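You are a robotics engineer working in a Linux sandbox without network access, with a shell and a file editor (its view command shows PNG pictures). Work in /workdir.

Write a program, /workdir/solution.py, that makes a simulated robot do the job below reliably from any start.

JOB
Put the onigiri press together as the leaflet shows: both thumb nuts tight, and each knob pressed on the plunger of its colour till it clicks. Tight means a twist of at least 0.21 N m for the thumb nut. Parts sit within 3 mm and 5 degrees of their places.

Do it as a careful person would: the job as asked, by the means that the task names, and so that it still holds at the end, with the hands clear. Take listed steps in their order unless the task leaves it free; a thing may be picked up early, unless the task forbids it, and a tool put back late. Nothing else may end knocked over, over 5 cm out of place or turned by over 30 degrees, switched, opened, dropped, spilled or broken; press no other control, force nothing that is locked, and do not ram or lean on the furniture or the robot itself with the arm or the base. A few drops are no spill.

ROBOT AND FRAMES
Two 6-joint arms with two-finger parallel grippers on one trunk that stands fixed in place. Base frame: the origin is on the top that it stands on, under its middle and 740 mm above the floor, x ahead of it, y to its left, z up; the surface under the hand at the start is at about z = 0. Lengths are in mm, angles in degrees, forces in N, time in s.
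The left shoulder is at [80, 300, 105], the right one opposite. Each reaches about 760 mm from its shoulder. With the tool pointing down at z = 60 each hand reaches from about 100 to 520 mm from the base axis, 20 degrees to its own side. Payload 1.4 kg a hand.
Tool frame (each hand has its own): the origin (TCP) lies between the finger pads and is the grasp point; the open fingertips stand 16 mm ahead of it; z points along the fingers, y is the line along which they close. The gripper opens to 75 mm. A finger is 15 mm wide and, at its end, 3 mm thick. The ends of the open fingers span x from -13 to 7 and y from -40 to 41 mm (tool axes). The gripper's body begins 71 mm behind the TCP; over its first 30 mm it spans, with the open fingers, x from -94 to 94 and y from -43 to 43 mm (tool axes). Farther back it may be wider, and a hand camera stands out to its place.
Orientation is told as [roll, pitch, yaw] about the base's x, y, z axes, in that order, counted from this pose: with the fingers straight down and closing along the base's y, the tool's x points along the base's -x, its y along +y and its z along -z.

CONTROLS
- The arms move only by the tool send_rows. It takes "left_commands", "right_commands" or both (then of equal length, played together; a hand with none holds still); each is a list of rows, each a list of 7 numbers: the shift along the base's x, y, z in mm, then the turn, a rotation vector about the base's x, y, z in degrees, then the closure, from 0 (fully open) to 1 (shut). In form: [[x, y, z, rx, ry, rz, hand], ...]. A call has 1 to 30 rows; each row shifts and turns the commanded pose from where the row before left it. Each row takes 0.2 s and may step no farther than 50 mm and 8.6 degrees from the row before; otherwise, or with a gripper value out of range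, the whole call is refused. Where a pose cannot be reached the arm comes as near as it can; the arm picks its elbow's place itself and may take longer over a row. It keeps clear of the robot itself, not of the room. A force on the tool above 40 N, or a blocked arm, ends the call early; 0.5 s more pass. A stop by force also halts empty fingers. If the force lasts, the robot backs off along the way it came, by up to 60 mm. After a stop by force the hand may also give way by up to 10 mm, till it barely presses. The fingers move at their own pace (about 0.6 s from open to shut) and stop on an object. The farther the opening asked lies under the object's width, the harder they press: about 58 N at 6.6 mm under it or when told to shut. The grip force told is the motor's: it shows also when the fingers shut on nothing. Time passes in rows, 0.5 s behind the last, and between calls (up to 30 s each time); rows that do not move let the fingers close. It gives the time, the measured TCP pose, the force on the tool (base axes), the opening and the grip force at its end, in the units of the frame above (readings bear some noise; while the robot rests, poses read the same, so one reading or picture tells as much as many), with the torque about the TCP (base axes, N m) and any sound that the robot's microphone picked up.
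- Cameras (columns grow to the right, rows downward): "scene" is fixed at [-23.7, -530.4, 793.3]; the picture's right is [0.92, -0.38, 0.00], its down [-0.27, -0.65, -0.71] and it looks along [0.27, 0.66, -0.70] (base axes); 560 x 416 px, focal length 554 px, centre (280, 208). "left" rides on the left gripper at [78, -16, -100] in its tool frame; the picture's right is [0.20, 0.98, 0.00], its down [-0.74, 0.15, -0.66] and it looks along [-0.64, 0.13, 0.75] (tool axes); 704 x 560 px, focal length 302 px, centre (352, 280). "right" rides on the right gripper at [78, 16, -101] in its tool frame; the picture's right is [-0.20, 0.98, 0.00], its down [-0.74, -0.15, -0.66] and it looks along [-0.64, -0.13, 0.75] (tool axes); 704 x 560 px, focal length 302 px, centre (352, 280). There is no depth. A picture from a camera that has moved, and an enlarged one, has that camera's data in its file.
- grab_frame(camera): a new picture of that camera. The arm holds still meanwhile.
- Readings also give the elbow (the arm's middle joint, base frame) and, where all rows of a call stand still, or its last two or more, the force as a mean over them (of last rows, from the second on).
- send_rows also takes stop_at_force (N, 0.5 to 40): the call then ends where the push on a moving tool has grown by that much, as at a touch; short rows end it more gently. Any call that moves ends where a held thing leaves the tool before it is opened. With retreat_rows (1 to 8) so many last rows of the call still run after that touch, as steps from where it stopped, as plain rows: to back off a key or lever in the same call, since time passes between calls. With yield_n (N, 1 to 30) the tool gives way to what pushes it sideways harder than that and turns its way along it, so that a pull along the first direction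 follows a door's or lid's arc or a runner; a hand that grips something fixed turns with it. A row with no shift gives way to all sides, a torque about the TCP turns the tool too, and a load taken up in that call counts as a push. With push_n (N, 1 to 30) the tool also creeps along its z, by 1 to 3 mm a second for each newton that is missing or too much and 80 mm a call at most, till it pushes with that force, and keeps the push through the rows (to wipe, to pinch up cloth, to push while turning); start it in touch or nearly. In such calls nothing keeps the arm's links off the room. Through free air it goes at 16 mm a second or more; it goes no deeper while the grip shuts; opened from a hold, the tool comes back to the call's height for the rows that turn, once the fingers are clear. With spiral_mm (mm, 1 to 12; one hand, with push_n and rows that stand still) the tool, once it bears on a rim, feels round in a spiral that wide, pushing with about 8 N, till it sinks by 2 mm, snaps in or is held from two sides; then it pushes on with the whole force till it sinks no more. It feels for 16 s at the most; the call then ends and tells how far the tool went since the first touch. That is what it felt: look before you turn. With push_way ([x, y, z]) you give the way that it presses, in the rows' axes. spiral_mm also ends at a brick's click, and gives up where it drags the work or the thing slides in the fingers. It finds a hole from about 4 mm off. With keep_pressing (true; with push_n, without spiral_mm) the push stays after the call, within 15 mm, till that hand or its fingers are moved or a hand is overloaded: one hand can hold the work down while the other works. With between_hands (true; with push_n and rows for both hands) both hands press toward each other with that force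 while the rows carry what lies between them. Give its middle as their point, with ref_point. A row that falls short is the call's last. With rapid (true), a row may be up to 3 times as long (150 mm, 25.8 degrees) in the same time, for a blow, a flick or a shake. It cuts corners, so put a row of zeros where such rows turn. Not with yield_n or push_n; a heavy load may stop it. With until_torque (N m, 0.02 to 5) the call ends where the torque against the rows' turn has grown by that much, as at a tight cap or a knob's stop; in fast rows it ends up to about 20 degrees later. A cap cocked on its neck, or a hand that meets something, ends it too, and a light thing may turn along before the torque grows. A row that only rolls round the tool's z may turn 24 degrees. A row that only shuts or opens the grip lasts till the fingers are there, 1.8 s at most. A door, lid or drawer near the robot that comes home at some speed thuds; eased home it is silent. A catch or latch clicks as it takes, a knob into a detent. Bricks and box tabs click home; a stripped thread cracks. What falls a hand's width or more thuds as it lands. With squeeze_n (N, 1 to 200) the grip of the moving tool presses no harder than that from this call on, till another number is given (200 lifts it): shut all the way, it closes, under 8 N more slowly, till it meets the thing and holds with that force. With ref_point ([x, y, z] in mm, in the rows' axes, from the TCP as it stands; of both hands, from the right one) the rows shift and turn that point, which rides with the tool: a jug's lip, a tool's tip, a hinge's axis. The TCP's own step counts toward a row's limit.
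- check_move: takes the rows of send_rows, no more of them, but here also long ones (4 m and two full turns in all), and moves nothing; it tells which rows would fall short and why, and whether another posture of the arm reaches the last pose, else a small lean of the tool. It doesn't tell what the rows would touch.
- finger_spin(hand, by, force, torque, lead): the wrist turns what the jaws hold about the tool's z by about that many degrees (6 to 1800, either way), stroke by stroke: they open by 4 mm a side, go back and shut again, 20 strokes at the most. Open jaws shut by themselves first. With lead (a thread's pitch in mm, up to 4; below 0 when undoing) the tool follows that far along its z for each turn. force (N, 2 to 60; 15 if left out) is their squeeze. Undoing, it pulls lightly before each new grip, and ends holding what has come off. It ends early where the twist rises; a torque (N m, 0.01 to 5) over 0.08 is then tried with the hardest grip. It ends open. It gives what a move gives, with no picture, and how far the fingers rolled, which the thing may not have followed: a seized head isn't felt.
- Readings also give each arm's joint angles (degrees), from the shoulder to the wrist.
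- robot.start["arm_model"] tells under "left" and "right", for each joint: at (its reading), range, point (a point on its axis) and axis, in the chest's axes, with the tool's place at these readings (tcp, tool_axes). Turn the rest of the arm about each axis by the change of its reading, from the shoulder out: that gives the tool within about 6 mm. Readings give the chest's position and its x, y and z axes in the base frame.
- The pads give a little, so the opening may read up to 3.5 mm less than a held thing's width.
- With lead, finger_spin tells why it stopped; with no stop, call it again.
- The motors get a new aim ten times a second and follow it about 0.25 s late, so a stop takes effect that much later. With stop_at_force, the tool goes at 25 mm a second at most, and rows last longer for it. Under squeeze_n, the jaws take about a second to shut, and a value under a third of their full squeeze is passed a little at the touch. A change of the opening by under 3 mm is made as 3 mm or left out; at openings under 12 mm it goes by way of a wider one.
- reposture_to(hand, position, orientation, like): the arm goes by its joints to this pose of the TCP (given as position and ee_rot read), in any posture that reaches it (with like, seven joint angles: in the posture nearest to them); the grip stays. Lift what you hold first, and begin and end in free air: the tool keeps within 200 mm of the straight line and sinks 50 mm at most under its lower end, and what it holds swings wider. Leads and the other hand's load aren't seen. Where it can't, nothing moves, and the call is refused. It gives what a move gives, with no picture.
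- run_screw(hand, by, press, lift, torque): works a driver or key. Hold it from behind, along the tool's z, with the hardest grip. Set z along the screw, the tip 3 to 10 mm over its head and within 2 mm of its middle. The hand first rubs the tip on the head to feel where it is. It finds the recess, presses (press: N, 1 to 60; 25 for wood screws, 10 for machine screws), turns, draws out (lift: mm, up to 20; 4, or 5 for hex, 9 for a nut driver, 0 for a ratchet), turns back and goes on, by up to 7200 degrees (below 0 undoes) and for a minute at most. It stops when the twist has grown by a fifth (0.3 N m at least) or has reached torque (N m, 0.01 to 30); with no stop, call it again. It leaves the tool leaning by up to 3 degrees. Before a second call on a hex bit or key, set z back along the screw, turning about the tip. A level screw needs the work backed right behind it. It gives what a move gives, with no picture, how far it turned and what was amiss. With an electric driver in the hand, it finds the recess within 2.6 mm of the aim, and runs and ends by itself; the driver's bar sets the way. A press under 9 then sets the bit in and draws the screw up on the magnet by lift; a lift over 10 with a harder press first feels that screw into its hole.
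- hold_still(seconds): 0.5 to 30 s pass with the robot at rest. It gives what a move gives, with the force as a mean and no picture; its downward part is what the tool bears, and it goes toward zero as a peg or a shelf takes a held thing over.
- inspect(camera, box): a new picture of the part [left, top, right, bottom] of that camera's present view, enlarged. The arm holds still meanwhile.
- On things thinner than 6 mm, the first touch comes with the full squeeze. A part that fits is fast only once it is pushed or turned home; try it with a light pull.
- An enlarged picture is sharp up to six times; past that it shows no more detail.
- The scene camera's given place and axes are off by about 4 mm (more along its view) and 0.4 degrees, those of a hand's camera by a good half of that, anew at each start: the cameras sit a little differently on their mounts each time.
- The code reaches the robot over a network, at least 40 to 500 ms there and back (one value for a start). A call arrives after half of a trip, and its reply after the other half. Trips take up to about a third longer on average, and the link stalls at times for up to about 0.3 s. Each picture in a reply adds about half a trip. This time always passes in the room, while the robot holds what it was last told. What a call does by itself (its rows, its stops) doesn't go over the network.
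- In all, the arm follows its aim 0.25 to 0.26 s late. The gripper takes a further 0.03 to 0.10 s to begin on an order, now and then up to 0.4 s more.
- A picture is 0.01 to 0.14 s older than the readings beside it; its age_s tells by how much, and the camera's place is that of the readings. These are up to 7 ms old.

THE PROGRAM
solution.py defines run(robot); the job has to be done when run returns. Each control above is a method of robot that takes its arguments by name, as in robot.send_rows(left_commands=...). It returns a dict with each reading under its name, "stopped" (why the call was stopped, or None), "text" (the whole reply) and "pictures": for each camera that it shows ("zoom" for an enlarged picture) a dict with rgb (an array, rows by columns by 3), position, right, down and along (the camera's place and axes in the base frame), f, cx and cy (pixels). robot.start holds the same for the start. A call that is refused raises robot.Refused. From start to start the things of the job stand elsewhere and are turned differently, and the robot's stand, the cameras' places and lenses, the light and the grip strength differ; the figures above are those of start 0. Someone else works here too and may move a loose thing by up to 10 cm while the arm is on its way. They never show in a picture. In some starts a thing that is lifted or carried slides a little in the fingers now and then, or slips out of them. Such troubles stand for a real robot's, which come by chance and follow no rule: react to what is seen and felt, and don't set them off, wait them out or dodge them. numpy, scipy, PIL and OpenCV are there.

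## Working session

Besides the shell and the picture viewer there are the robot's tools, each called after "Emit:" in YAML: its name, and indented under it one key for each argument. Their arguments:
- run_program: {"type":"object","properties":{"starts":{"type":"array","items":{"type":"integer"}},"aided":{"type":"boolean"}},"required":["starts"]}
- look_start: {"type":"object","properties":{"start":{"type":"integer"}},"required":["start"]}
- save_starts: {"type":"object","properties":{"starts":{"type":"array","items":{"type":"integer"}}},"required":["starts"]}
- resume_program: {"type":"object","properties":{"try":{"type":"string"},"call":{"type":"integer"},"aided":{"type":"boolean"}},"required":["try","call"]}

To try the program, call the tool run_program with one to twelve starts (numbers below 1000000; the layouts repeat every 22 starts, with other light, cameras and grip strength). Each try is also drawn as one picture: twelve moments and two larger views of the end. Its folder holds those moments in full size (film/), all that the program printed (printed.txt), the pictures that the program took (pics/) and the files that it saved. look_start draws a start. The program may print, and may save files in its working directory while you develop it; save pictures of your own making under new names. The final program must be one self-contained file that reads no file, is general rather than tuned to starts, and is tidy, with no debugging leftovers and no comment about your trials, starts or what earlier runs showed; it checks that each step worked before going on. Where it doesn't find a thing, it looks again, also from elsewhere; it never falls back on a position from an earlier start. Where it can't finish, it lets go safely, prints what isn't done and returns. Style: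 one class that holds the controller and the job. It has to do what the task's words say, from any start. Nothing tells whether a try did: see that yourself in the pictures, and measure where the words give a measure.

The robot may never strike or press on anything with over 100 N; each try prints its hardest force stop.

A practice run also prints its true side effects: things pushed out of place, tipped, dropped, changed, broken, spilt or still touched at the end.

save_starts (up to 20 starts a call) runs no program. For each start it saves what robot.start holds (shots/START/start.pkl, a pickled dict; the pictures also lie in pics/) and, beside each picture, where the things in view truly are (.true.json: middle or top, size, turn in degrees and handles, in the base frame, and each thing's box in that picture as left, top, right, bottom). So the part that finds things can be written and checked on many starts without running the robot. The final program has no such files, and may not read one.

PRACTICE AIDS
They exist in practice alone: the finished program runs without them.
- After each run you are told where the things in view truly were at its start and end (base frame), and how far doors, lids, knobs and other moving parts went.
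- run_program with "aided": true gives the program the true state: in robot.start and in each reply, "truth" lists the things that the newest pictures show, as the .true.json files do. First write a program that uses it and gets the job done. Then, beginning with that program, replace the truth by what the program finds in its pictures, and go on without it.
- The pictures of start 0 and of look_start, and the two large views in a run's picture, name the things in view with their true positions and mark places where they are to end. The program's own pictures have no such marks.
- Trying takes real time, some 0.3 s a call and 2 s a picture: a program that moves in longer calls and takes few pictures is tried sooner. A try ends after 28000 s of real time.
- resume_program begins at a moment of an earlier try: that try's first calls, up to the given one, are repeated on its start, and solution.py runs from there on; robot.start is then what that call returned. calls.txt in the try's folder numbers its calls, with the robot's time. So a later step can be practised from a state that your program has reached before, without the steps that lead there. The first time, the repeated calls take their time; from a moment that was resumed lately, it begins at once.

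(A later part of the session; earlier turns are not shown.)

```bash
cd /workdir; cat s/f_belief.py
```

```text
# ---------------------------------------------------------------- the controller and the job

ON_TABLE = np.array([1, 1, 0.01, 0.01, 0.01, 1])
Trouble = RuntimeError


def read_pose(reply, hand='left'):
    turn = Rotation.from_euler('xyz', reply[hand + '_ee_rot'], degrees=True)
    return frame(reply[hand + '_position'], turn.as_matrix() @ DOWN)


def closure_for(opening):
    return float(np.clip(1 - opening / 75.5, 0, 1))


def rows_through(poses, closure):
    """The robot's rows that lead from the first pose through the others."""
    return [[*map(float, (end - start)[:3, 3]), *map(float, rotation_vector(end[:3, :3] @ start[:3, :3].T)),
             closure] for start, end in zip(poses, poses[1:])]


class PressAssembler:
    """Finds the parts, keeps one Kalman filter over them and the arm's errors, and does the job."""

    def __init__(self, robot):
        self.robot, self.reply = robot, robot.start
        self.command, self.closure = read_pose(robot.start), 0.0
        self.limits = np.array(robot.start['arm_model']['left']['range'], float)[ARM_JOINTS]
        self.limits[2, 0] = FOREARM_BEND + 12
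        self.lens = make_view(robot.start['pictures']['left'])
        self.frame_size = np.array(self.lens.rgb.shape[1::-1], float)
        self.mount = inverse(self.command) @ self.lens.read
        self.leaflet, self.reached, self.visited = 520, 0, []
        self.width, self.snapped, self.halt, self.work_area = 0, False, None, None
        self.parts, self.pictures, self.view = make_parts(), 0, None
        self.colours = {paint: np.zeros(np.prod(COLOUR_CELLS)) for part in self.parts.values()
                        for paint in np.unique(part.mesh.paint)}
        self.base, self.plate, self.bar = [self.parts[name] for name in ('base', 'mould plate', 'guide bar')]
        self.tool = Record(joints=joint_angles(self.command[None])[0])
        self.camera = Record(parent=self.tool, pose=self.mount)
        self.nodes = [self.camera, *self.parts.values()]
        self.errors = ERROR_MEAN.copy()
        for number, node in enumerate(self.nodes):
            node.slot = slice(len(self.errors) + 6 * number, len(self.errors) + 6 * number + 6)
        spread = np.r_[ERROR_SPREAD, [2] * 3, [0.13] * 3, np.zeros(6 * len(self.parts))]
        self.covariance = np.diag(spread ** 2)
        self.follow(self.command)

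    # ------------------------------------------------------------ what is believed

    def follow(self, reading):
        """Takes in a new reading of the tool's pose."""
        joints = joint_angles(reading[None])
        kept = np.exp(-length(joints[0] - self.tool.joints) / 40)
        self.errors[LOCAL] *= kept
        self.covariance[LOCAL] *= kept
        self.covariance[:, LOCAL] *= kept
        self.covariance[LOCAL, LOCAL] += np.diag((1 - kept ** 2) * ERROR_SPREAD[LOCAL] ** 2)
        self.tool.joints, self.tool.reading = joints[0], reading
        self.tool.true = self.tool.slope = None

    def locate(self, node):
        """A node's true pose, and how that twists with the filter's state."""
        slope = np.zeros((6, len(self.covariance)))
        if node is None:
            return np.eye(4), slope
        if node is self.tool:
            joints = node.joints[None]
            if node.true is None:
                node.true = true_poses(joints, self.errors)[0]
            if node.slope is None:
                for i, nudge in enumerate(0.01 * np.eye(len(self.errors))):
                    slope[:, i] = gap(node.true, true_poses(joints, self.errors + nudge)[0]) / 0.01
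                node.slope = slope
            return node.true, node.slope
        pose, slope = self.locate(node.parent)
        slope = adjoint(inverse(node.pose)) @ slope
        slope[:, node.slot] += np.eye(6)
        return pose @ node.pose, slope

    def relate(self, origin, node):
        """The same in the axes of another node."""
        (start, start_slope), (end, end_slope) = self.locate(origin), self.locate(node)
        pose = inverse(start) @ end
        return pose, end_slope - adjoint(inverse(pose)) @ start_slope

    def where(self, node, origin=None):
        if origin is not None:
            return inverse(self.where(origin)) @ self.where(node)
        if node is self.tool:
            return self.locate(node)[0]
        return node.pose if node.parent is None else self.where(node.parent) @ node.pose

    def learn(self, slope, information, pull):
        """The filter's update from evidence on one twist."""
        shared = self.covariance @ slope.T
        gain = shared @ np.linalg.inv(np.eye(6) + information @ slope @ shared)
        step = gain @ pull
        self.covariance -= gain @ information @ shared.T
        self.covariance = (self.covariance + self.covariance.T) / 2
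        self.errors += step[:len(self.errors)]
        self.tool.true = None
        for node in self.nodes:
            if node.pose is not None:
                node.pose = node.pose @ twisted(step[node.slot])

    def spread_of(self, part, sizes):
        """The covariance of a part's twist, for doubts of these sizes along its parent's axes."""
        axes = adjoint(frame(turn=part.pose[:3, :3].T))
        return axes @ np.diag(np.square(sizes)) @ axes.T

    def loosen(self, part, sizes):
        self.covariance[part.slot, part.slot] += self.spread_of(part, sizes)

    def assume(self, part, parent, pose, sizes):
        """Forgets what was known of a part and takes it to be at this pose."""
        part.parent, part.pose = parent, pose
        self.covariance[part.slot] = self.covariance[:, part.slot] = 0
        self.loosen(part, sizes)

    def attach(self, part, parent, sizes):
        """From now on the part moves with this parent."""
        change = np.eye(len(self.covariance))
        part.pose, change[part.slot] = self.relate(parent, part)
        part.parent = parent
        self.covariance = change @ self.covariance @ change.T
        self.loosen(part, sizes)

    def constrain(self, part, origin, pose, weights, axes=np.eye(4)):
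        """Learns that a part has this pose in the origin's axes, as firmly along each axis as the weights say."""
        twists = adjoint(inverse(axes))
        information = twists.T @ np.diag(weights) @ twists
        present, slope = self.relate(origin, part)
        self.learn(slope, information, information @ gap(present, pose))

    def known(self):
        return [part for part in self.parts.values() if part.sure]

    # ------------------------------------------------------------ seeing

    def cover(self, part, middle):
        """The triangles that may hide a part with this middle, in the camera's axes."""
        faces = [place(inverse(self.camera.pose), gripper_faces(self.reply['left_opening']))]
        size = length(part.corners - part.middle).max()
        for other in self.known():
            if other is not part:
                pose = self.where(other, self.camera)
                centre, other_size = place(pose, other.middle), length(other.corners - other.middle).max()
                apart = length(unit(centre) - unit(middle))
                if apart < 1.3 * (size / length(middle) + other_size / length(centre)):
                    faces.append(place(pose, other.mesh.faces))
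        return np.concatenate(faces)

    def measure(self, view, part, slack):
        """Fits a part in the view, starting where it is believed to be, give or take the slack."""
        guess, slope = self.relate(self.camera, part)
        if in_picture(view, place(guess, part.corners)).mean() < 0.15:
            return None
        cover = self.cover(part, place(guess, part.middle))
        spread = slope @ self.covariance @ slope.T + self.spread_of(part, slack)
        fit = fit_edges(view, part.mesh, guess, spread, cover)
        if fit is None:
            return None
        fit.samples, maps = paint_samples(view, part.mesh, fit.pose, cover), paint_maps(view)
        fit.colour = sum(maps[paint][spot] for spot, paint in fit.samples) / max(len(fit.samples), 1)
        enough = fit.share > 0.25 and len(fit.points) > 20
        fit.good = enough and fit.quality > 0.5 and fit.colour > 0.45
        fit.fair = fit.good or enough and fit.quality > 0.42 and fit.quality + fit.colour / 2 > 0.76
        middle = place(fit.pose, part.middle)
        ray = unit(middle) @ fit.pose[:3, :3]
        width = np.ptp(pixels(view, place(fit.pose, fit.points)), axis=0).mean()
        floor = np.diag([0.15 ** 2] * 6)
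        floor[:3, :3] += np.outer(ray, ray) * (length(middle) * (0.002 + 0.6 / width)) ** 2
        soften = np.linalg.inv(np.eye(6) + fit.information @ floor)
        fit.slope, fit.information, fit.pull = slope, soften @ fit.information, soften @ fit.pull
        return fit

    def accept(self, part, fit, slack):
        """Learns from a fit. If it is a surprise, the part has moved, and not the camera."""
        def surprise():
            spread = fit.slope @ self.covariance @ fit.slope.T
            weighed = np.linalg.solve(np.eye(6) + fit.information @ spread, fit.pull)
            return weighed @ spread @ weighed

        fit.surprise = surprise()
        if fit.surprise > 16:
            self.loosen(part, 3 * np.asarray(slack))
        self.learn(fit.slope, fit.information, fit.pull)

    def slacks(self, part):
        """How far a part usually shifts unseen, and how far after a mishap, along its parent's axes."""
        if part.parent is self.tool:
            return np.array([[1.5, 0.3, 1.5, 1, 3, 1], [5, 1, 5, 3, 12, 6]])
        if part.parent is self.base:
            return np.array([0.5 * ON_TABLE, [3, 3, 3, 4, 4, 6]])
        return np.array([2 * ON_TABLE, 8 * ON_TABLE])

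    def track(self, view):
        """Refines all known parts from the view, marks those that are gone, and gives the fits."""
        fits, gone = {}, []
        for part in sorted(self.known(), key=lambda part: part.parent is self.tool):
            slack, wide = self.slacks(part)
            fit = self.measure(view, part, slack)
            if fit and fit.quality < 0.6 and fit.share > 0.4:
                other = self.measure(view, part, wide)
                if other and other.good and other.share > 0.4 and other.quality > max(fit.quality + 0.15, 0.65):
                    self.loosen(part, wide)
                    fit = other
            self.note(view, part, fit)  # DEV
            if fit and fit.fair:
                self.accept(part, fit, slack)
                self.note_colours(view, fit)
                fits[part.name], part.seen = fit, self.pictures
            elif fit and fit.share > 0.7 and fit.pose[2, 3] < 400 and part.parent is None:
                gone += [part] * (part is not self.base)
        for part in gone if len(gone) <= max(len(fits), 1) else []:
            part.sure, part.score = False, 0
        return fits

    def note_colours(self, view, fit):
        """Remembers how the paints look in this light."""
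        if fit.good and fit.share > 0.6 and fit.quality > 0.66:
            spots, paints = zip(*fit.samples)
            for cell, paint in zip(colour_bins([view.rgb[spot] for spot in spots]), paints):
                self.colours[paint][cell] += 1

    def detect(self, view):
        """Searches the table in the view for the parts that are not known for sure."""
        for kinds in (['base'], ['plate'], ['bar'], ['ring', 'plunger', 'knob', 'nut']):
            camera = self.where(self.camera)
            wanted = [part for part in self.parts.values() if part.kind in kinds and not part.sure
                      and not part.fallen]
            if not wanted:
                continue
            faces = [place(self.where(part, self.camera), part.mesh.faces) for part in self.known()]
            faces.append(place(inverse(self.camera.pose), gripper_faces(self.reply['left_opening'])))
            blocked = silhouette(view, np.concatenate(faces))
            finds = [find for part in {(part.kind, part.shape): part for part in wanted}.values()
                     for find in self.sightings(view, part, candidates(view, camera, part, blocked))]
            finds += [find for part in wanted if part.pose is not None
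                      for find in self.sightings(view, part, [(0, part.pose)]) if find.sure]
            for find in sorted(finds, key=lambda find: -find.score):
                def near(part):
                    return part.pose is not None and length((self.where(part) - find.pose)[:2, 3]) < 28

                twins = [part for part in wanted
                         if (part.kind, part.shape) == (find.part.kind, find.part.shape) and not part.sure]
                rivals = [part for part in self.parts.values() if near(part) and part.parent is None]
                if not twins or any(part.sure or part.score > find.score for part in rivals):
                    continue
                part = min(twins, key=lambda part: (not near(part), part.score))
                if find.score > part.score or find.sure:
                    self.assume(part, None, find.pose, 4 * ON_TABLE)
                    part.score = find.score
                    fit = self.measure(view, part, 0 * ON_TABLE) if find.sure else None
                    if fit and fit.fair:
                        self.loosen(part, 20 * ON_TABLE)
                        self.learn(fit.slope, fit.information, fit.pull)
                        part.sure = True

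    def sightings(self, view, part, guesses):
        """Those of the guessed poses, each with its colours' contrast, near which the view shows the part."""
        before, covariance = dict(vars(part)), self.covariance.copy()
        camera, finds = self.where(self.camera), []
        for contrast, pose in guesses:
            self.assume(part, None, pose, 5 * ON_TABLE * [1, 1, 1, 1, 1, 1 if contrast else 2])
            fit = self.measure(view, part, 0 * ON_TABLE)
            self.note(view, part, fit, contrast)  # DEV
            if fit and (fit.good or fit.fair and fit.quality > 0.75 and len(fit.points) > 120):
                seen = place(camera @ fit.pose, part.middle) - camera[:3, 3]
                middle = camera[:3, 3] + seen * (place(pose, part.middle)[2] - camera[2, 3]) / seen[2]
                whole = fit.share > (0.5 if part.kind == 'base' else 0.88)
                yaw = heading(camera @ fit.pose)
                if part is self.base:
                    yaw = yaw % 180 - 180
                finds.append(Record(part=part, pose=flat(*middle[:2], yaw=yaw),
                                    score=(fit.quality + contrast) * (0.5 + 0.5 * fit.share),
                                    sure=whole and fit.quality > 0.66 and len(fit.points) > 45))
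        vars(part).update(before)
        self.covariance = covariance
        return finds
```

```bash
cd /workdir; cat s/c_vision.py
```

```text
# ---------------------------------------------------------------- pictures

COLOUR_CELLS = 56, 44, 12


def make_view(picture):
    """A picture with its lens and the pose of its camera as the motors read it."""
    axes = Rotation.from_matrix(np.stack([picture[key] for key in ('right', 'down', 'along')], 1))
    return Record(rgb=np.asarray(picture['rgb']), f=picture['f'], cache={},
                  centre=np.array([picture['cx'], picture['cy']], float),
                  read=frame(picture['position'], axes.as_matrix()))


def shrunk(view, factor):
    if factor == 1:
        return view
    if factor not in view.cache:
        rgb = cv2.resize(view.rgb, None, fx=1 / factor, fy=1 / factor, interpolation=cv2.INTER_AREA)
        view.cache[factor] = Record(rgb=rgb, f=view.f / factor, centre=view.centre / factor, cache={})
    return view.cache[factor]


def pixels(view, points):
    return points[..., :2] / np.maximum(points[..., 2:], 1) * view.f + view.centre


def in_picture(view, points, border=3):
    spots = pixels(view, points)
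    size = np.array(view.rgb.shape[1::-1])
    return (points[:, 2] > 20) & (spots > border).all(1) & (spots < size - border).all(1)


def hidden(points, faces):
    """Which points lie behind one of the triangles, all in the camera's axes."""
    normal = np.cross(faces[:, 1] - faces[:, 0], faces[:, 2] - faces[:, 0])
    offset = (normal * faces[:, 0]).sum(1)
    front = offset < -1e-6
    faces, normal = faces[front], normal[front] / offset[front, None]
    points = np.float32(points - 0.4 * unit(points))
    behind = points @ np.float32(normal.T) > 1
    for i in range(3):
        behind &= points @ np.float32(np.cross(faces[:, i], faces[:, (i + 1) % 3]).T) <= 0
    return behind.any(1)


def edge_points(view, mesh, pose, cover):
    """Points along the visible edges, their normals in the picture, which are mere creases, and their share."""
    ends = place(pose, mesh.edges[:, :2])
    normals = mesh.edges[:, 2:] @ pose[:3, :3].T
    facing = (normals * ends.sum(1)[:, None]).sum(2) < 0
    crease = facing.all(1) & ((normals[:, 0] * normals[:, 1]).sum(1) < 0.82)
    drawn = np.flatnonzero(((facing[:, 0] != facing[:, 1]) | crease) & (ends[:, :, 2] > 20).all(1))
    spans = np.diff(pixels(view, ends[drawn]), axis=1)[:, 0]
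    reach = np.r_[0, np.cumsum(length(spans))]
    marks = np.arange(2, reach[-1], max(4, reach[-1] / 900))
    which = np.searchsorted(reach, marks) - 1
    along = ((marks - reach[which]) / length(spans)[which])[:, None]
    points = mesh.edges[drawn[which], 0] * (1 - along) + mesh.edges[drawn[which], 1] * along
    seen = place(pose, points)
    own = ~hidden(seen, place(pose, mesh.faces))
    shown = own & in_picture(view, seen)
    shown[shown] = ~hidden(seen[shown], cover)
    share = (seen[shown, 2] ** 2).sum() / max((seen[own, 2] ** 2).sum(), 1)
    return points[shown], unit(spans[which[shown], ::-1] * [1, -1]), crease[drawn[which[shown]]], share


def edge_strength(view, spots, normals):
    """The change of colour across each normal, at a row of spots for each."""
    if 'slopes' not in view.cache:
        lab = cv2.cvtColor(np.float32(view.rgb) / 255, cv2.COLOR_RGB2Lab) * np.float32([0.7, 1, 1])
        lab = cv2.GaussianBlur(lab, (0, 0), 0.8)
        view.cache['slopes'] = cv2.Sobel(lab, -1, 1, 0) / 8, cv2.Sobel(lab, -1, 0, 1) / 8
    across, down = [cv2.remap(slope, np.float32(spots - 0.5), None, cv2.INTER_LINEAR)
                    for slope in view.cache['slopes']]
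    return length(across * normals[:, None, :1] + down * normals[:, None, 1:])


def best_shift(view, spots, normals, radius):
    """The shift in the picture that lays the spots on edges best."""
    steps = np.arange(-int(radius), int(radius) + 1)
    shifts = np.stack(np.meshgrid(steps, steps), -1).reshape(-1, 2)
    score = np.tanh(edge_strength(view, spots[:, None] + shifts, normals) / 4).mean(0)
    return shifts[np.argmax(score - 0.04 * (length(shifts) / radius) ** 2)]


def nearest_edges(view, spots, normals, radius):
    """How far along its normal each spot lies from an edge, and how clear that edge is."""
    steps = np.arange(-radius - 1, radius + 1.1, 0.5)
    rows = spots[:, None] + steps[:, None] * normals[:, None]
    sideways = (normals[:, ::-1] * [1, -1])[:, None]
    strength = np.mean([edge_strength(view, rows + side * sideways, normals)
                        for side in (-1.5, 0, 1.5)], 0)
    before, here, after = strength[:, :-2], strength[:, 1:-1], strength[:, 2:]
    peak = (here >= before) & (here > after)
    best = np.argmax(peak * np.tanh(here / 6) * np.exp(-0.7 * (steps[1:-1] / radius) ** 2), 1)
    pick = np.arange(len(best)), best
    bend = np.minimum(before[pick] - 2 * here[pick] + after[pick], -1e-6)
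    between = 0.25 * (before[pick] - after[pick]) / bend * peak[pick]
    return steps[best + 1] + between, np.tanh(here[pick] / 4) ** 2 * peak[pick]


def fit_edges(view, mesh, guess, spread, cover):
    """Lays a mesh on the picture's edges, from a guess of its pose with this covariance.

    Gives the pose in the camera's axes, the picture's own evidence as an information matrix and
    vector about the guess, the share of edges in view and the share of those that were found.
    """
    middle = mesh.edges[:, 0].mean(0)
    moves = adjoint(frame(-middle))[:3]
    doubt = 2.5 * np.sqrt(np.linalg.eigvalsh(moves @ spread @ moves.T)[-1])
    doubt *= view.f / max(length(place(guess, middle)), 60)
    coarse = 4 if doubt > 40 else 2 if doubt > 16 else 1
    rounds = [(factor, radius) for factor in (4, 2) if factor <= coarse for radius in (6, 4)]
    rounds += [(1, radius) for radius in ((5, 3, 2, 2) if rounds else (6, 4, 3, 2, 2))]
    prior, pose = np.linalg.inv(spread + 1e-6 * np.eye(6)), guess
    for number, (factor, radius) in enumerate(rounds):
        small = shrunk(view, factor)
        points, normals, creases, share = edge_points(small, mesh, pose, cover)
        if len(points) < 10:
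            return None
        goals = pixels(small, place(pose, points))
        if number == 0 and doubt > 3:
            goals = goals + best_shift(small, goals[::2], normals[::2], min(doubt / factor, 22))
        misses, clarity = nearest_edges(small, goals, normals, radius)
        goals = goals + misses[:, None] * normals
        for step in range(4):
            seen = place(pose, points)
            errors = ((goals - pixels(small, seen)) * normals).sum(1)
            slope = np.c_[normals, -(normals * seen[:, :2]).sum(1) / seen[:, 2]] * small.f / seen[:, 2:]
            slope = slope @ pose[:3, :3]
            slope = np.c_[slope, np.radians(np.cross(points, slope))]
            weights = clarity / (1 + (4 * (errors if step else misses) / radius) ** 2) / 4
            information = slope.T @ (slope * weights[:, None])
            offset = gap(guess, pose)
            pull = slope.T @ (weights * errors)
            pose = pose @ twisted(np.linalg.solve(information + prior, pull - prior @ offset))
    found, counts = np.sqrt(clarity) * (abs(errors) < 1.2), np.where(creases, 0.35, 1)
    thirds = [np.average(found[third], weights=counts[third])
              for third in np.array_split(np.argsort(points[:, 0]), 3)]
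    return Record(pose=pose, information=information, pull=pull + information @ offset, share=share,
                  quality=0.7 * np.mean(thirds) + 0.3 * min(thirds), points=points, errors=errors)


def paint_maps(view):
    """For each paint, how much every pixel looks like it, from 0 to 1."""
    if 'paints' not in view.cache:
        smooth = cv2.GaussianBlur(np.float32(view.rgb) / 255, (0, 0), 1)
        hue, rich, bright = cv2.split(cv2.cvtColor(smooth, cv2.COLOR_RGB2HSV))
        hue = np.where(hue > 270, hue - 360, hue)

        def ramp(values, *marks):
            return np.float32(np.interp(values, marks, (0, 1, 1, 0)[:len(marks)]))

        lit = ramp(bright, 0.06, 0.14)
        view.cache['paints'] = {
            'red': ramp(hue, -40, -25, 8, 16) * ramp(rich, 0.12, 0.25) * lit,
            'pink': ramp(hue, -75, -55, -6, 4) * ramp(rich, 0.05, 0.14) * lit,
            'yellow': ramp(hue + 25 * np.minimum(rich, 0.9), 48, 56, 85, 95) * ramp(rich, 0.2, 0.4) * lit,
            'green': ramp(hue, 65, 85, 150, 170) * ramp(rich, 0.08, 0.2) * lit,
            'wood': ramp(hue, 24, 42, 52, 62) * ramp(rich, 0.1, 0.2, 0.62, 0.75) * lit,
            'grey': 1 - ramp(rich * (bright + 0.1), 0.1, 0.2) * lit,
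        }
        view.cache['paints']['grey'] *= 1 - ramp(bright, 0.7, 0.85)
    return view.cache['paints']


def fill(canvas, triangles, value=1):
    for corners in np.int32(np.clip(triangles, -2000, 4000) * 4):
        cv2.fillConvexPoly(canvas, corners, int(value), shift=2)
    return canvas


def silhouette(view, faces):
    """The pixels that triangles in the camera's axes cover."""
    faces = faces[(faces[:, :, 2] > 5).all(1)]
    return fill(np.zeros(view.rgb.shape[:2], np.uint8), pixels(view, faces) - 0.5)


def paint_samples(view, mesh, pose, cover):
    """Pixels (row, column) spread over the mesh's visible faces, and the paint that each should show."""
    painted = mesh.paint != ''
    faces, paints = place(pose, mesh.faces[painted]), mesh.paint[painted]
    sizes = -(np.cross(faces[:, 1] - faces[:, 0], faces[:, 2] - faces[:, 0]) * unit(faces.mean(1))).sum(1)
    random = np.random.default_rng(0)
    which = random.choice(len(faces), 300, p=np.maximum(sizes, 0) / np.maximum(sizes, 0).sum())
    points = (faces[which] * random.dirichlet((1, 1, 1), 300)[:, :, None]).sum(1)
    shown = in_picture(view, points) & ~hidden(points, np.concatenate([cover, place(pose, mesh.faces)]))
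    return [((row, column), paint) for (column, row), paint
            in zip(pixels(view, points[shown]).astype(int), paints[which[shown]])]


def candidates(view, camera, part, blocked, count=3):
    """Upright poses on the table at which the part would explain the picture's colours.

    The picture is mapped onto a level plane through the part, where its template is slid and turned.
    """
    scale, eye = 4 if part.kind in ('base', 'bar') else 2, camera[:3, 3]
    painted = ~np.isin(part.mesh.paint, ['', 'grey'] if part.kind == 'plate' else [''])
    faces, paints = part.mesh.faces[painted], part.mesh.paint[painted]
    radius, level = length(faces[..., :2]).max(), min(faces[..., 2].max(), 20)
    corner, size = np.array([-80.0, -320.0]), (760 // scale, 1160 // scale)
    lens = np.array([[view.f, 0, view.centre[0] - 0.5], [0, view.f, view.centre[1] - 0.5], [0, 0, 1]])
    mapping = lens @ camera[:3, :3].T @ np.c_[scale * np.eye(3)[:, :2], np.r_[corner, level] - eye]

    def from_above(image):
        return cv2.warpPerspective(np.float32(image), mapping, size,
                                   flags=cv2.INTER_LINEAR | cv2.WARP_INVERSE_MAP)

    columns, rows = np.meshgrid(np.arange(size[0]), np.arange(size[1]))
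    depth = mapping[2, 0] * columns + mapping[2, 1] * rows + mapping[2, 2]
    free = from_above(blocked == 0) * (depth > 40) * (depth < 600)
    maps = {paint: from_above(paint_maps(view)[paint]) * free for paint in dict.fromkeys(paints)}
    if part.kind in ('base', 'bar'):
        windows = [cv2.boundingRect(np.uint8(free > 0.5))]
    else:
        central = maps[paints[len(paints) // 2]]
        blobs = cv2.morphologyEx(np.uint8(central > 0.5), cv2.MORPH_OPEN, np.ones((2, 2)))
        windows = [blob[:4] for blob in cv2.connectedComponentsWithStats(blobs)[2][1:] if blob[4] > 90]
    period = part.period
    yaws = np.arange(0, period or 1, 4 if radius > 100 else 8 if radius > 60 else 15)
    found = []
    for left, top, width, height in windows:
        if min(width, height) < 5:
            continue
        middle = corner + scale * np.array([left + width / 2, top + height / 2])
        centre = faces[..., 2].mean()
        anchor = eye[:2] + (middle - eye[:2]) * (eye[2] - centre) / (eye[2] - level)
        for yaw in yaws:
            points = place(flat(*anchor, yaw=yaw), faces) - eye
            stretch = (level - eye[2]) / np.minimum(points[..., 2:], -30)
            spots = (eye[:2] + points[..., :2] * stretch - middle) / scale
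            half = np.int32(abs(spots).max((0, 1))) + 5
            labels = np.zeros(2 * half[::-1] + 1, np.uint8)
            for label, paint in enumerate(maps, 1):
                fill(labels, spots[paints == paint] + half, label)
            low = np.maximum([left, top] - half, 0)
            crop = np.s_[low[1]:top + height + half[1], low[0]:left + width + half[0]]

            def total(image, template):
                return cv2.filter2D(np.float32(image[crop]), -1, np.float32(template) / template.sum(),
                                    borderType=cv2.BORDER_CONSTANT)

            score = 0
            for label, paint in enumerate(maps, 1):
                inside = np.uint8(labels == label)
                around = cv2.dilate(inside, np.ones((16 // scale + 1,) * 2)) - inside
                shown = total(free, inside)
                score += (total(maps[paint], inside) / np.maximum(shown, 0.6)
                          - total(maps[paint], around) / np.maximum(total(free, around), 0.5))
            _, best, _, spot = cv2.minMaxLoc(score / len(maps))
            moved = (corner + scale * (low + spot) - middle) * (eye[2] - centre) / (eye[2] - level)
            found.append((best, anchor + moved, yaw))
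    chosen = []
    for score, spot, yaw in sorted(found, key=lambda entry: -entry[0]):
        alike = [length(spot - other) < 25 and abs((yaw - turn + period / 2) % (period or 1) - period / 2) < 25
                 for _, other, turn in chosen]
        if score > (0.25 if part.kind == 'bar' else 0.5) and len(chosen) < count and not any(alike):
            chosen.append((score, spot, yaw))
    return [(score, flat(*spot, yaw=yaw)) for score, spot, yaw in chosen]


def colour_bins(rgb):
    """The cell of a histogram over two hues and brightness that each colour falls in."""
    red, green, blue = np.log(np.moveaxis(np.float32(rgb), -1, 0) + 8)
    cells = (red - green) * 16 + 20, (blue - green) * 12 + 28, (red + green + blue - 6) * 1.1
    return np.ravel_multi_index(np.int32(cells), COLOUR_CELLS, mode='clip')


def colour_chances(counts):
    smooth = gaussian_filter(np.reshape(counts, COLOUR_CELLS).astype(float), 0.8).ravel()
    return smooth / max(smooth.sum(), 1)


def surface_points(part, count=220):
    """Points spread over a part, with their normals and paints, and which are seen from which side."""
    faces, random = part.mesh.faces, np.random.default_rng(0)
    normals = np.cross(faces[:, 1] - faces[:, 0], faces[:, 2] - faces[:, 0])
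    areas = np.cumsum(length(normals))
    which = np.searchsorted(areas, (np.arange(count) + 0.5) / count * areas[-1])
    points = (faces[which] * random.dirichlet((1, 1, 1), count)[:, :, None]).sum(1)
    sides = unit(random.normal(size=(300, 3)))
    shown = [~hidden(points - eye, faces - eye) | (((eye - points) * normals[which]).sum(1) < 0)
             for eye in part.middle + 300 * sides]
    return Record(points=points - part.middle, normals=unit(normals[which]), sides=sides,
                  paints=np.unique(part.mesh.paint, return_inverse=True)[1][which], shown=np.array(shown))


def colour_scores(views, surface, poses):
    """How well the views' colours bear out each of these poses of a part's middle."""
    total = 0
    for view in views:
        seen = inverse(view.pose) @ poses
        side = -unit(np.einsum('ni,nij->nj', seen[:, :3, 3], seen[:, :3, :3]))
        weights = np.maximum(side @ surface.normals.T, 0) * surface.shown[(side @ surface.sides.T).argmax(1)]
        size = np.array(view.evidence.shape[:0:-1])
        spots = np.int32(np.clip(pixels(view, spread_out(seen, surface.points)), 0, size - 1))
        total += (weights * view.evidence[surface.paints, spots[..., 1], spots[..., 0]]).mean(1)
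    return 5 * total / len(views)


def likely_poses(views, part, spot, count=8):
    """Different poses near the spot that explain the views' colours, climbed to from random ones."""
    random, surface = np.random.default_rng(1), surface_points(part)
    size = length(surface.points).max()

    def nudged(poses, shift, turn):
        poses = poses.copy()
        turns = Rotation.from_rotvec(random.normal(0, turn, (len(poses), 3)), degrees=True)
        poses[:, :3, :3] = turns.as_matrix() @ poses[:, :3, :3]
        poses[:, :3, 3] += random.normal(0, shift, (len(poses), 3))
        poses[:, 2, 3] -= np.minimum(spread_out(poses, surface.points)[..., 2].min(1), 0)
        return poses

    rests = [frame(turn=(turn, 0, 0)) for turn in (0, 0, 0, 90, 180)]
    level = np.array([flat(*spot, yaw) @ rest @ flat(yaw=spin) for rest in rests
                      for yaw, spin in random.uniform(0, 360, (800, 2))])
    poses = np.concatenate([nudged(level, 0.35 * size + 4, turn) for turn in (3, 35)])
    scores = np.concatenate([colour_scores(views, surface, some) for some in np.split(poses, 8)])
    best = np.argsort(-scores)[:400]
    poses, scores = poses[best], scores[best]
    for scale in np.geomspace(1, 0.12, 70):
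        others = nudged(poses, scale * (3 + size / 12), scale * 600 / (size + 20))
        other_scores = colour_scores(views, surface, others)
        better = other_scores > scores
        poses[better], scores[better] = others[better], other_scores[better]
    found, shapes = [], []
    for i in np.argsort(-scores)[:200]:
        shape = place(poses[i], part.corners - part.middle)
        if len(found) < count and all(other.query(shape)[0].mean() > 3.5 for other in shapes):
            found.append(poses[i] @ frame(-part.middle))
            shapes.append(KDTree(shape))
    return found


def fit_views(views, part, pose):
    """Lays a part on the edges in several views. Gives its pose and the share of edges that were found."""
    axes = adjoint(frame(part.middle))
    turn = min(250 / length(part.corners - part.middle).max(), 8)
    for doubt in (1, 0.5, 0.2):
        spread = axes @ np.diag(np.square(doubt * np.repeat([3, turn], 3))) @ axes.T
        fits = [fit_edges(view, part.mesh, inverse(view.pose) @ pose, spread, view.cover) for view in views]
        fits = [fit for fit in fits if fit and fit.share > 0.15]
        if len(fits) < 2:
            return pose, 0
        information, pull = np.linalg.inv(spread), 0
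        for fit in fits:
            soften = np.linalg.inv(np.eye(6) + fit.information * 0.7 ** 2)
            information, pull = information + soften @ fit.information, pull + soften @ fit.pull
        pose = pose @ twisted(np.linalg.solve(information, pull))
    return pose, np.average([fit.quality for fit in fits], weights=[fit.share for fit in fits])
```

```bash
cd /workdir; cat s/g_motion.py s/h_fallen.py
```

```text
    # ------------------------------------------------------------ planning

    def held(self):
        return next((part for part in self.parts.values() if part.parent is self.tool), None)

    def margins(self, joints):
        """How far each posture lies inside the joints' limits; below 0 it is out of reach."""
        return np.minimum(joints - self.limits[:, 0], self.limits[:, 1] - joints).min(-1)

    def balls(self, opening=None):
        """The outline of the gripper with what it holds, in the tool's axes."""
        balls, part = gripper_balls(self.reply['left_opening'] if opening is None else opening), self.held()
        if part:
            load = part_balls(part)
            balls = np.r_[balls, np.c_[place(part.pose, load[:, :3]), load[:, 3]]]
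        return balls

    def distances(self, points, ignore=()):
        """How far each point (..., 3) lies from the things in the room, the table aside."""
        slant = np.radians(LEAFLET_LEAN)
        distances = (self.leaflet - points[..., 0]) * np.cos(slant) + points[..., 2] * np.sin(slant)
        near = (points[..., 0] < 190) | (points[..., 1] < -130)
        x, y, z = self.reply['right_position']
        robot = np.r_[ROBOT_BLOCKS, [block(x, y, z - 20, 450, 50, (80, 10))]]
        distances[near] = np.minimum(distances[near], block_distances(points[near], robot))
        for part in self.parts.values():
            if part.pose is None or part.parent is self.tool or any(part is other for other in ignore):
                continue
            local = place(inverse(self.where(part)), points)
            near = (abs(local - part.middle) < abs(part.corners - part.middle).max(0) + 70).all(-1)
            distances[near] = np.minimum(distances[near], block_distances(local[near], part.blocks))
        return distances

    def clearances(self, poses, balls, ignore=()):
        """For each tool pose, how far the balls and the wrist stay from the things in the room."""
        wrist, radii = wrist_balls(np.asarray(poses))
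        points = np.concatenate([spread_out(poses, balls[:, :3]), wrist], 1)
        return (self.distances(points, ignore) - np.r_[balls[:, 3], radii]).min(1)

    def raised(self, pose, height, balls, spare=18):
        """A posture above the pose with all balls over that height, leaning outward if it must."""
        outward = unit((pose[:3, 3] - ARM_FOOT) * [1, 1, 0])
        changes = sorted(product(range(-24, 64, 4), (0, -30, 30, 60, 100, -70, -120)), key=lambda pair: np.abs(pair).sum())
        options = np.array([frame(pose[:3, 3] + slide * outward, frame(turn=tilt * np.cross(outward, UP))[:3, :3] @ pose[:3, :3])
                            for tilt, slide in changes])
        options[:, 2, 3] += np.maximum(height - lowest(options, balls), 0)
        joints = motor_angles(options, self.errors)
        reachable = np.flatnonzero(self.margins(joints) > 1.5)
        for batch in np.array_split(reachable, [4, 20]):
            fine = (elbow_room(options[batch]) > spare - 10) & (self.clearances(options[batch], balls) > spare + 1)
            if fine.any():
                return joints[batch[fine.argmax()]]
        return None

    def leg(self, start, end):
        """Close postures from one to the other: straight up or down if one is over the other."""
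        first, last = true_poses(np.array([start, end]), self.errors)
        if length((last - first)[:2, 3]) < 35 and abs(end[5] - start[5]) < 30:
            path = motor_angles([first] + straight(first, last, 6, 1.5), self.errors)
            if self.margins(path).min() > 0:
                return path
        return np.linspace(start, end, int(abs(end - start).max() / 1.5) + 2)

    def route(self, goal):
        """Postures from the present one to the goal that pass over all that stands on the table."""
        balls, start = self.balls(), self.tool.joints
        ends = true_poses(np.array([start, goal]), self.errors)
        end_room, end_height = self.clearances(ends, balls), lowest(ends, balls)
        for spare, height in product((24, 16, 9, 4), (0, 105, 135, 165, 200, 240)):
            corners = [start, *[self.raised(end, height, balls, spare) for end in ends if height], goal]
            if any(corner is None for corner in corners):
                continue
            path = np.concatenate([self.leg(a, b) for a, b in zip(corners, corners[1:])])
            poses = true_poses(path, self.errors)
            room, above = self.clearances(poses, balls), lowest(poses, balls)
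            sideways = length((poses[:, None, :2, 3] - ends[:, :2, 3]))
            turned = abs(path[:, None, 5] - [start[5], goal[5]])
            away = np.maximum(sideways + turned / 2 - 15, 0)
            need_room = np.minimum(spare, (np.minimum(end_room - 3, 18) + (0.1 + spare / 100) * away).min(1))
            climb = min(spare / 12, 0.8) * np.maximum(away - 25, 0)
            need_height = np.minimum(98, (end_height - 3 + climb).min(1))
            if (room > need_room).all() and (above > need_height).all() and self.allowed(path):
                return path
        return None

    def allowed(self, path, opening=None):
        """Whether the robot, which keeps well clear of itself, would go through these postures."""
        poses = tool_poses(path[np.unique(np.linspace(0, len(path) - 1, 24, dtype=int))])
        if elbow_room(poses).min() > 45:
            return True
        if opening and abs(opening - self.reply['left_opening']) > 3:
            self.open_to(opening)
        lead = tool_poses(np.linspace(self.tool.joints, path[0], 5)[1:-1])
        reply = self.robot.check_move(left_commands=rows_through([self.command, *lead, *poses], self.closure))
        short = re.search(r'short: row ([\d, ]+)', reply['text'])
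        return not short or max(map(int, re.findall(r'\d+', short[1]))) <= len(lead)

    # ------------------------------------------------------------ moving

    def take(self, reply):
        """Takes in the readings of a reply."""
        self.reply = reply
        self.halt = reply['stopped'] or ('out of reach' if 'out of reach' in reply['text'] else None)
        self.snapped |= any(word in str(reply.get('heard')) for word in ('snap', 'click'))
        self.follow(read_pose(reply))

    def send(self, readings, **options):
        """Commands these poses, one a row or more. Gives False if the robot stopped early."""
        readings = [pose for start, end in zip([self.command, *readings], readings)
                    for pose in straight(start, end, 48, 25 if options.get('rapid') else 8.5)]
        rows = rows_through([self.command, *readings], self.closure)
        for first in range(0, len(rows), 30):
            self.take(self.robot.send_rows(left_commands=rows[first:first + 30], **options))
            if self.halt:
                self.command = self.tool.reading
                return False
            self.command = readings[min(first + 29, len(rows) - 1)]
        return True

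    def move(self, readings, **options):
        """The same for a move through free air, which nothing should stop."""
        if not self.send(readings, **options):
            raise Trouble('the arm was stopped: %s' % self.halt)

    def rows_along(self, path, shift=32, turn=7.5):
        """Poses a row apart along a dense path of postures, with a gentle start and end."""
        poses = np.concatenate([[self.command], tool_poses(path)[1:]])
        steps = [gap(a, b) for a, b in zip(poses, poses[1:])]
        progress = np.r_[0, np.cumsum([max(length(step[:3]) / shift, length(step[3:]) / turn, 1e-6) for step in steps])]
        count = int(progress[-1] + 2)
        paces = np.r_[0.5, np.ones(count - 2), 0.5]
        rows = []
        for mark in np.cumsum(paces) / paces.sum() * progress[-1]:
            i = min(np.searchsorted(progress, mark), len(steps)) - 1
            rows.append(poses[i] @ twisted(steps[i] * (mark - progress[i]) / (progress[i + 1] - progress[i])))
        return rows

    def travel(self, goal):
        """Goes to a posture through free air."""
        for _ in range(3):
            path = self.route(goal) if self.margins(goal) > 0 else None
            if path is None:
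                raise Trouble('no free way for the arm')
            if self.send(self.rows_along(path)):
                return self.come_to_rest()
            if self.reply['stopped']:
                break
        raise Trouble('the arm was stopped: %s' % self.halt)

    def come_to_rest(self):
        """Waits for an arm that trails far behind, and allows for the lag that it keeps."""
        for _ in range(3):
            lag = gap(self.tool.reading, self.command)
            self.said('lag', lag)
            if length(lag[:3]) < 12 and length(lag[3:]) < 4:
                self.command = self.command @ twisted(-0.25 * lag)
                return
            self.move([self.command] * 2)
        self.command = self.tool.reading
        raise Trouble('the arm is held back')

    def readings_for(self, poses):
        joints = motor_angles(poses, self.errors)
        if self.margins(joints).min() < -0.5:
            raise Trouble('a pose is out of reach')
        return tool_poses(joints)

    def glide(self, goal, shift=12, **options):
        """Moves the tool straight to a true pose. Gives False if it was stopped."""
        return self.send(straight(self.command, self.readings_for([goal])[0], shift), **options)

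    def settle(self, goal, tolerance=0.5):
        """Brings the tool onto a true pose close by, against the friction of its joints."""
        for _ in range(5):
            reading = self.readings_for([goal])[0]
            miss = gap(self.tool.reading, reading)
            if length(miss[:3]) < tolerance and length(miss[3:]) < 1.5 * tolerance:
                return
            if not self.send(straight(self.command, self.command @ twisted(0.8 * miss))):
                return

    def open_to(self, opening):
        self.closure = closure_for(opening)
        self.send([self.command] * 2)

    # ------------------------------------------------------------ looking

    def look(self, *parts, points=()):
        """Takes a picture, enlarged to these parts or points if any are given, and learns from it."""
        box, points = None, np.vstack([np.reshape(points, (-1, 3)), *map(self.outline_of, parts)])
        if len(points):
            points = place(inverse(self.where(self.camera)), points)
            spots = np.clip(pixels(self.lens, points[points[:, 2] > 20]), 0, self.frame_size)
            low, high = (spots.min(0), spots.max(0)) if len(spots) else (0, self.frame_size)
            size = np.clip(((high - low + 50) / self.frame_size).max(), 0.3, 1) * self.frame_size
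            corner = np.clip((low + high - size) / 2, 0, self.frame_size - size)
            if size[0] < 0.85 * self.frame_size[0]:
                box = [int(value) for value in (*corner, *(corner + size))]
        reply = self.robot.inspect(camera='left', box=box) if box else self.robot.grab_frame(camera='left')
        self.view, self.pictures = make_view(reply['pictures']['zoom' if box else 'left']), self.pictures + 1
        self.follow(self.view.read @ inverse(self.mount))
        fits = self.track(self.view)
        self.detect(self.view)
        return fits

    def outline_of(self, part):
        return place(self.where(part), part.corners)

    def face(self, part):
        """Goes to a new posture from which the camera has a close view of the part."""
        self.view_points(self.outline_of(part)[::len(part.corners) // 8], close=True)

    def in_view(self, joints, points):
        """For each posture and point, how well the camera would see it, from 0 to 1."""
        cameras = true_poses(joints, self.errors) @ self.camera.pose
        rays = points - cameras[:, None, :3, 3]
        seen = rays @ cameras[:, :3, :3]
        covered = silhouette(self.lens, place(inverse(self.camera.pose), gripper_faces(self.reply['left_opening'])))
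        if self.held():
            covered |= silhouette(self.lens, place(self.where(self.held(), self.camera), self.held().mesh.faces))
        room = cv2.distanceTransform(np.pad(1 - covered[1:-1, 1:-1], 1), cv2.DIST_L2, 3)
        room[420:] = 0
        spots = np.int32(np.clip(pixels(self.lens, seen), 0, self.frame_size - 1))
        free = room[spots[..., 1], spots[..., 0]] * seen[..., 2] / self.lens.f
        steep = -unit(rays)[..., 2]
        behind = np.min([block_distances(points - share * rays, ROBOT_BLOCKS) for share in (0.15, 0.3, 0.5)], 0)
        return (np.clip((free - 10) / 45, 0, 1) * np.clip((steep - 0.35) / 0.4, 0, 1)
                * np.clip((620 - length(rays)) / 220, 0, 1) * (behind > 10)), length(rays)

    def view_points(self, points, weights=None, close=False):
        """Goes to a posture from which the camera sees many of the points, and not the last one again."""
        random = np.random.default_rng(len(self.visited))
        joints = random.uniform([-115, -50, 15, 30, 50, -110], [115, 60, 135, 86, 130, 110], (5000, 6))
        joints[:, 3] = np.minimum(random.uniform(150, 195, len(joints)) - joints[:, 1:3].sum(1), 85)
        joints = joints[(self.margins(joints) > 2) & (joints[:, 1:4].sum(1) > 145)]
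        balls = self.balls()
        joints = joints[lowest(true_poses(joints, self.errors), balls) > 112]
        worth, distance = self.in_view(joints, points)
        worth = worth * (np.clip(1.3 - distance / 700, 0, 1) if close else 1)
        worth = np.average(worth, 1, weights)
        effort = abs((joints - self.tool.joints) * [1.5, 1, 1, 1, 1, 0.7]).max(1)
        worth = worth * (1 - effort / 500)
        eyes = (true_poses(joints, self.errors) @ self.camera.pose)[:, :3, 3]
        for earlier in self.visited[-3:]:
            worth *= 1 - (0.65 if close else 0.3) * np.clip(1 - length(eyes - earlier) / 130, 0, 1)
        for best in np.argsort(-worth)[:40]:
            room = self.clearances(true_poses(joints[[best]], self.errors), balls)[0]
            if room > 25 and self.route(joints[best]) is not None:
                self.visited.append(eyes[best])
                return self.travel(joints[best])
        raise Trouble('no place to look from')

    def survey(self, wanted):
        """Looks round until the wanted parts are found, first where they seem or were last seen to be."""
        grid = table_grid()
        unseen, checked = np.ones(len(grid)), {}
        for _ in range(24):
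            missing = [part for part in wanted if not part.sure]
            if not missing:
                return True
            hinted = [part for part in missing if part.pose is not None and checked.get(part.name, 0) < 2]
            if hinted:
                part = min(hinted, key=lambda part: length((self.where(part) - self.where(self.tool))[:2, 3]))
                checked[part.name] = checked.get(part.name, 0) + 1
                part.score *= 0.5
                self.face(part)
            else:
                likely = np.ones(len(grid))
                if self.base.pose is not None:
                    likely += 4 * (abs(grid[:, 1] - self.base.pose[1, 3] + 40) < 300) * (grid[:, 0] < self.leaflet)
                self.view_points(grid, unseen * likely)
            self.look()
            if hinted and not part.sure:
                self.look(part)
            unseen *= 1 - 0.9 * self.in_view(self.tool.joints[None], grid)[0][0] ** 2
            self.place_leaflet()
        return all(part.sure for part in wanted)

    def place_leaflet(self):
        """The leaflet stands behind all the parts."""
        if self.bar.sure and not self.held():
            farthest = max(self.outline_of(part)[:, 0].max() for part in self.known())
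            self.reached = max(self.reached, farthest)
            self.leaflet = self.reached + 14

    def find(self, part):
        """Makes sure where the part is: standing on the table or else lying anyhow."""
        if not part.sure and (part.fallen or not self.survey([part])) and not self.find_fallen(part):
            raise Trouble('the %s is not to be found' % part.name)

    def snapshot(self, part, points=()):
        """A view with its true pose, and how much each pixel speaks for or against each of the part's paints."""
        self.look(points=points)
        view, gripper = self.view, place(inverse(self.camera.pose), gripper_faces(self.reply['left_opening']))
        view.pose = self.where(self.camera)
        faces = np.concatenate([place(self.where(other, self.camera), other.mesh.faces) for other in self.known()])
        paints = np.concatenate([other.mesh.paint for other in self.known()])
        view.cover, covered = np.concatenate([gripper, faces]), silhouette(view, faces) > 0
        cells, view.evidence = colour_bins(cv2.GaussianBlur(view.rgb, (0, 0), 0.8)), []
        usual = colour_chances(np.bincount(cells.ravel(), minlength=np.prod(COLOUR_CELLS)))
        for paint in np.unique(part.mesh.paint):
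            own = colour_chances(self.colours[paint])
            evidence = np.float32((own - 2 * usual - 1e-4) / (own + 2 * usual + 1e-4))[cells]
            evidence[covered] = np.maximum(evidence[covered], 0)
            alike = silhouette(view, np.concatenate([gripper, faces[paints == paint]]))
            evidence[cv2.dilate(alike, np.ones((7, 7))) > 0] = 0
            view.evidence.append(np.pad(cv2.GaussianBlur(evidence, (0, 0), 1.5)[1:-1, 1:-1], 1))
        view.evidence, view.cache = np.array(view.evidence), {}
        return view

    def likeliest_spot(self, part, views, grid, weights):
        """The point near the grid's points that shows the part's colours best in all the views, and how well."""
        near = list(product(range(-18, 19, 9), range(-18, 19, 9), range(-9, 100, 9)))
        spots, total = (grid[:, None] + near).reshape(-1, 3), 0
        for view in views:
            seen = place(inverse(view.pose), spots)
            blurred = cv2.GaussianBlur(view.evidence.max(0), (0, 0), view.f / 60)
            column, row = np.int32(np.clip(pixels(view, seen), 0, np.array(blurred.shape[::-1]) - 1)).T
            total += blurred[row, column] * in_picture(view, seen)
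        worth = total * np.repeat(weights, len(near)) - spots[:, 2] / 1000
        worth[spots[:, 0] > self.leaflet + 60] = -1
        return spots[worth.argmax()], total[worth.argmax()]

    def find_fallen(self, part):
        """Looks round for the part's colours, first where it was lost, and examines where they show."""
        grid, views = table_grid(), []
        lost_at = self.where(self.base if part.pose is None else part)[:3, 3]
        likely, unseen = 1 / (1 + (length(grid - lost_at) / 120) ** 2), np.ones(len(grid))
        part.fallen, part.pose, part.parent = True, None, None
        for _ in range(16):
            self.view_points(grid, unseen * likely ** 2)
            views.append(self.snapshot(part))
            unseen *= 1 - 0.7 * self.in_view(self.tool.joints[None], grid)[0][0] ** 2
            spot, support = self.likeliest_spot(part, views[-6:], grid, likely ** 0.25)
            self.said('spot', part.name, spot, support)
            if support > 0.5:
                if self.examine(part, spot, views[-6:]):
                    return True
                likely[length((grid - spot)[:, :2]) < 50] *= 0.01
        return False

    def examine(self, part, spot, views):
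        """Works out from three sides how the part lies near the spot. Tells if it is there."""
        size, close = length(part.corners - part.middle).max(), []
        box = np.array(list(product((-1, 1), (-1, 1), (-0.3, 0.3))))
        for _ in range(3):
            self.view_points(spot + 0.6 * size * box, close=True)
            close.append(self.snapshot(part, spot + (1.2 * size + 25) * box))
            around = np.array([(*spot[:2] + step, 15) for step in product((-45, 0, 45), repeat=2)])
            spot, _ = self.likeliest_spot(part, views + close, around, np.ones(len(around)))
        self.dump(part, spot, views, close)  # DEV
        pose, quality = self.best_pose(part, spot, close)
        self.said('examined', part.name, six(pose), lean(pose), quality)
        if quality < 0.55:
            return False
        if part.kind == 'bar' and lean(pose) > 90:
            pose = pose @ frame(2 * part.middle, (180, 0, 0))
        part.fallen = lean(pose) > 6 or pose[2, 3] > 4
        self.assume(part, None, pose if part.fallen else settled(pose), 3 * (np.ones(6) if part.fallen else ON_TABLE))
        part.sure = True
        self.look(part)
        self.face(part)
        self.look(part)
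        if part.sure and self.near_place(part):
            self.attach(part, self.base, 0 * ON_TABLE)
        return part.sure

    def best_pose(self, part, spot, views):
        """The pose near the spot, either way up, that fits the views' colours and edges best."""
        guesses = likely_poses(views, part, spot)
        if part.kind in ('ring', 'nut', 'knob'):
            guesses += [pose @ frame(2 * part.middle, (0, 180, 0)) for pose in guesses]
        fits = [fit_views(views, part, pose) for pose in guesses]
        middles = np.array([pose for pose, _ in fits]) @ frame(part.middle)
        colours = colour_scores(views, surface_points(part), middles)
        worth = [quality + colour / 3 + 0.02 * (lean(pose) < 6) for (pose, quality), colour in zip(fits, colours)]
        pose, quality = fits[np.argmax(worth)]
        return pose, quality * (colours[np.argmax(worth)] > 0.1)
```

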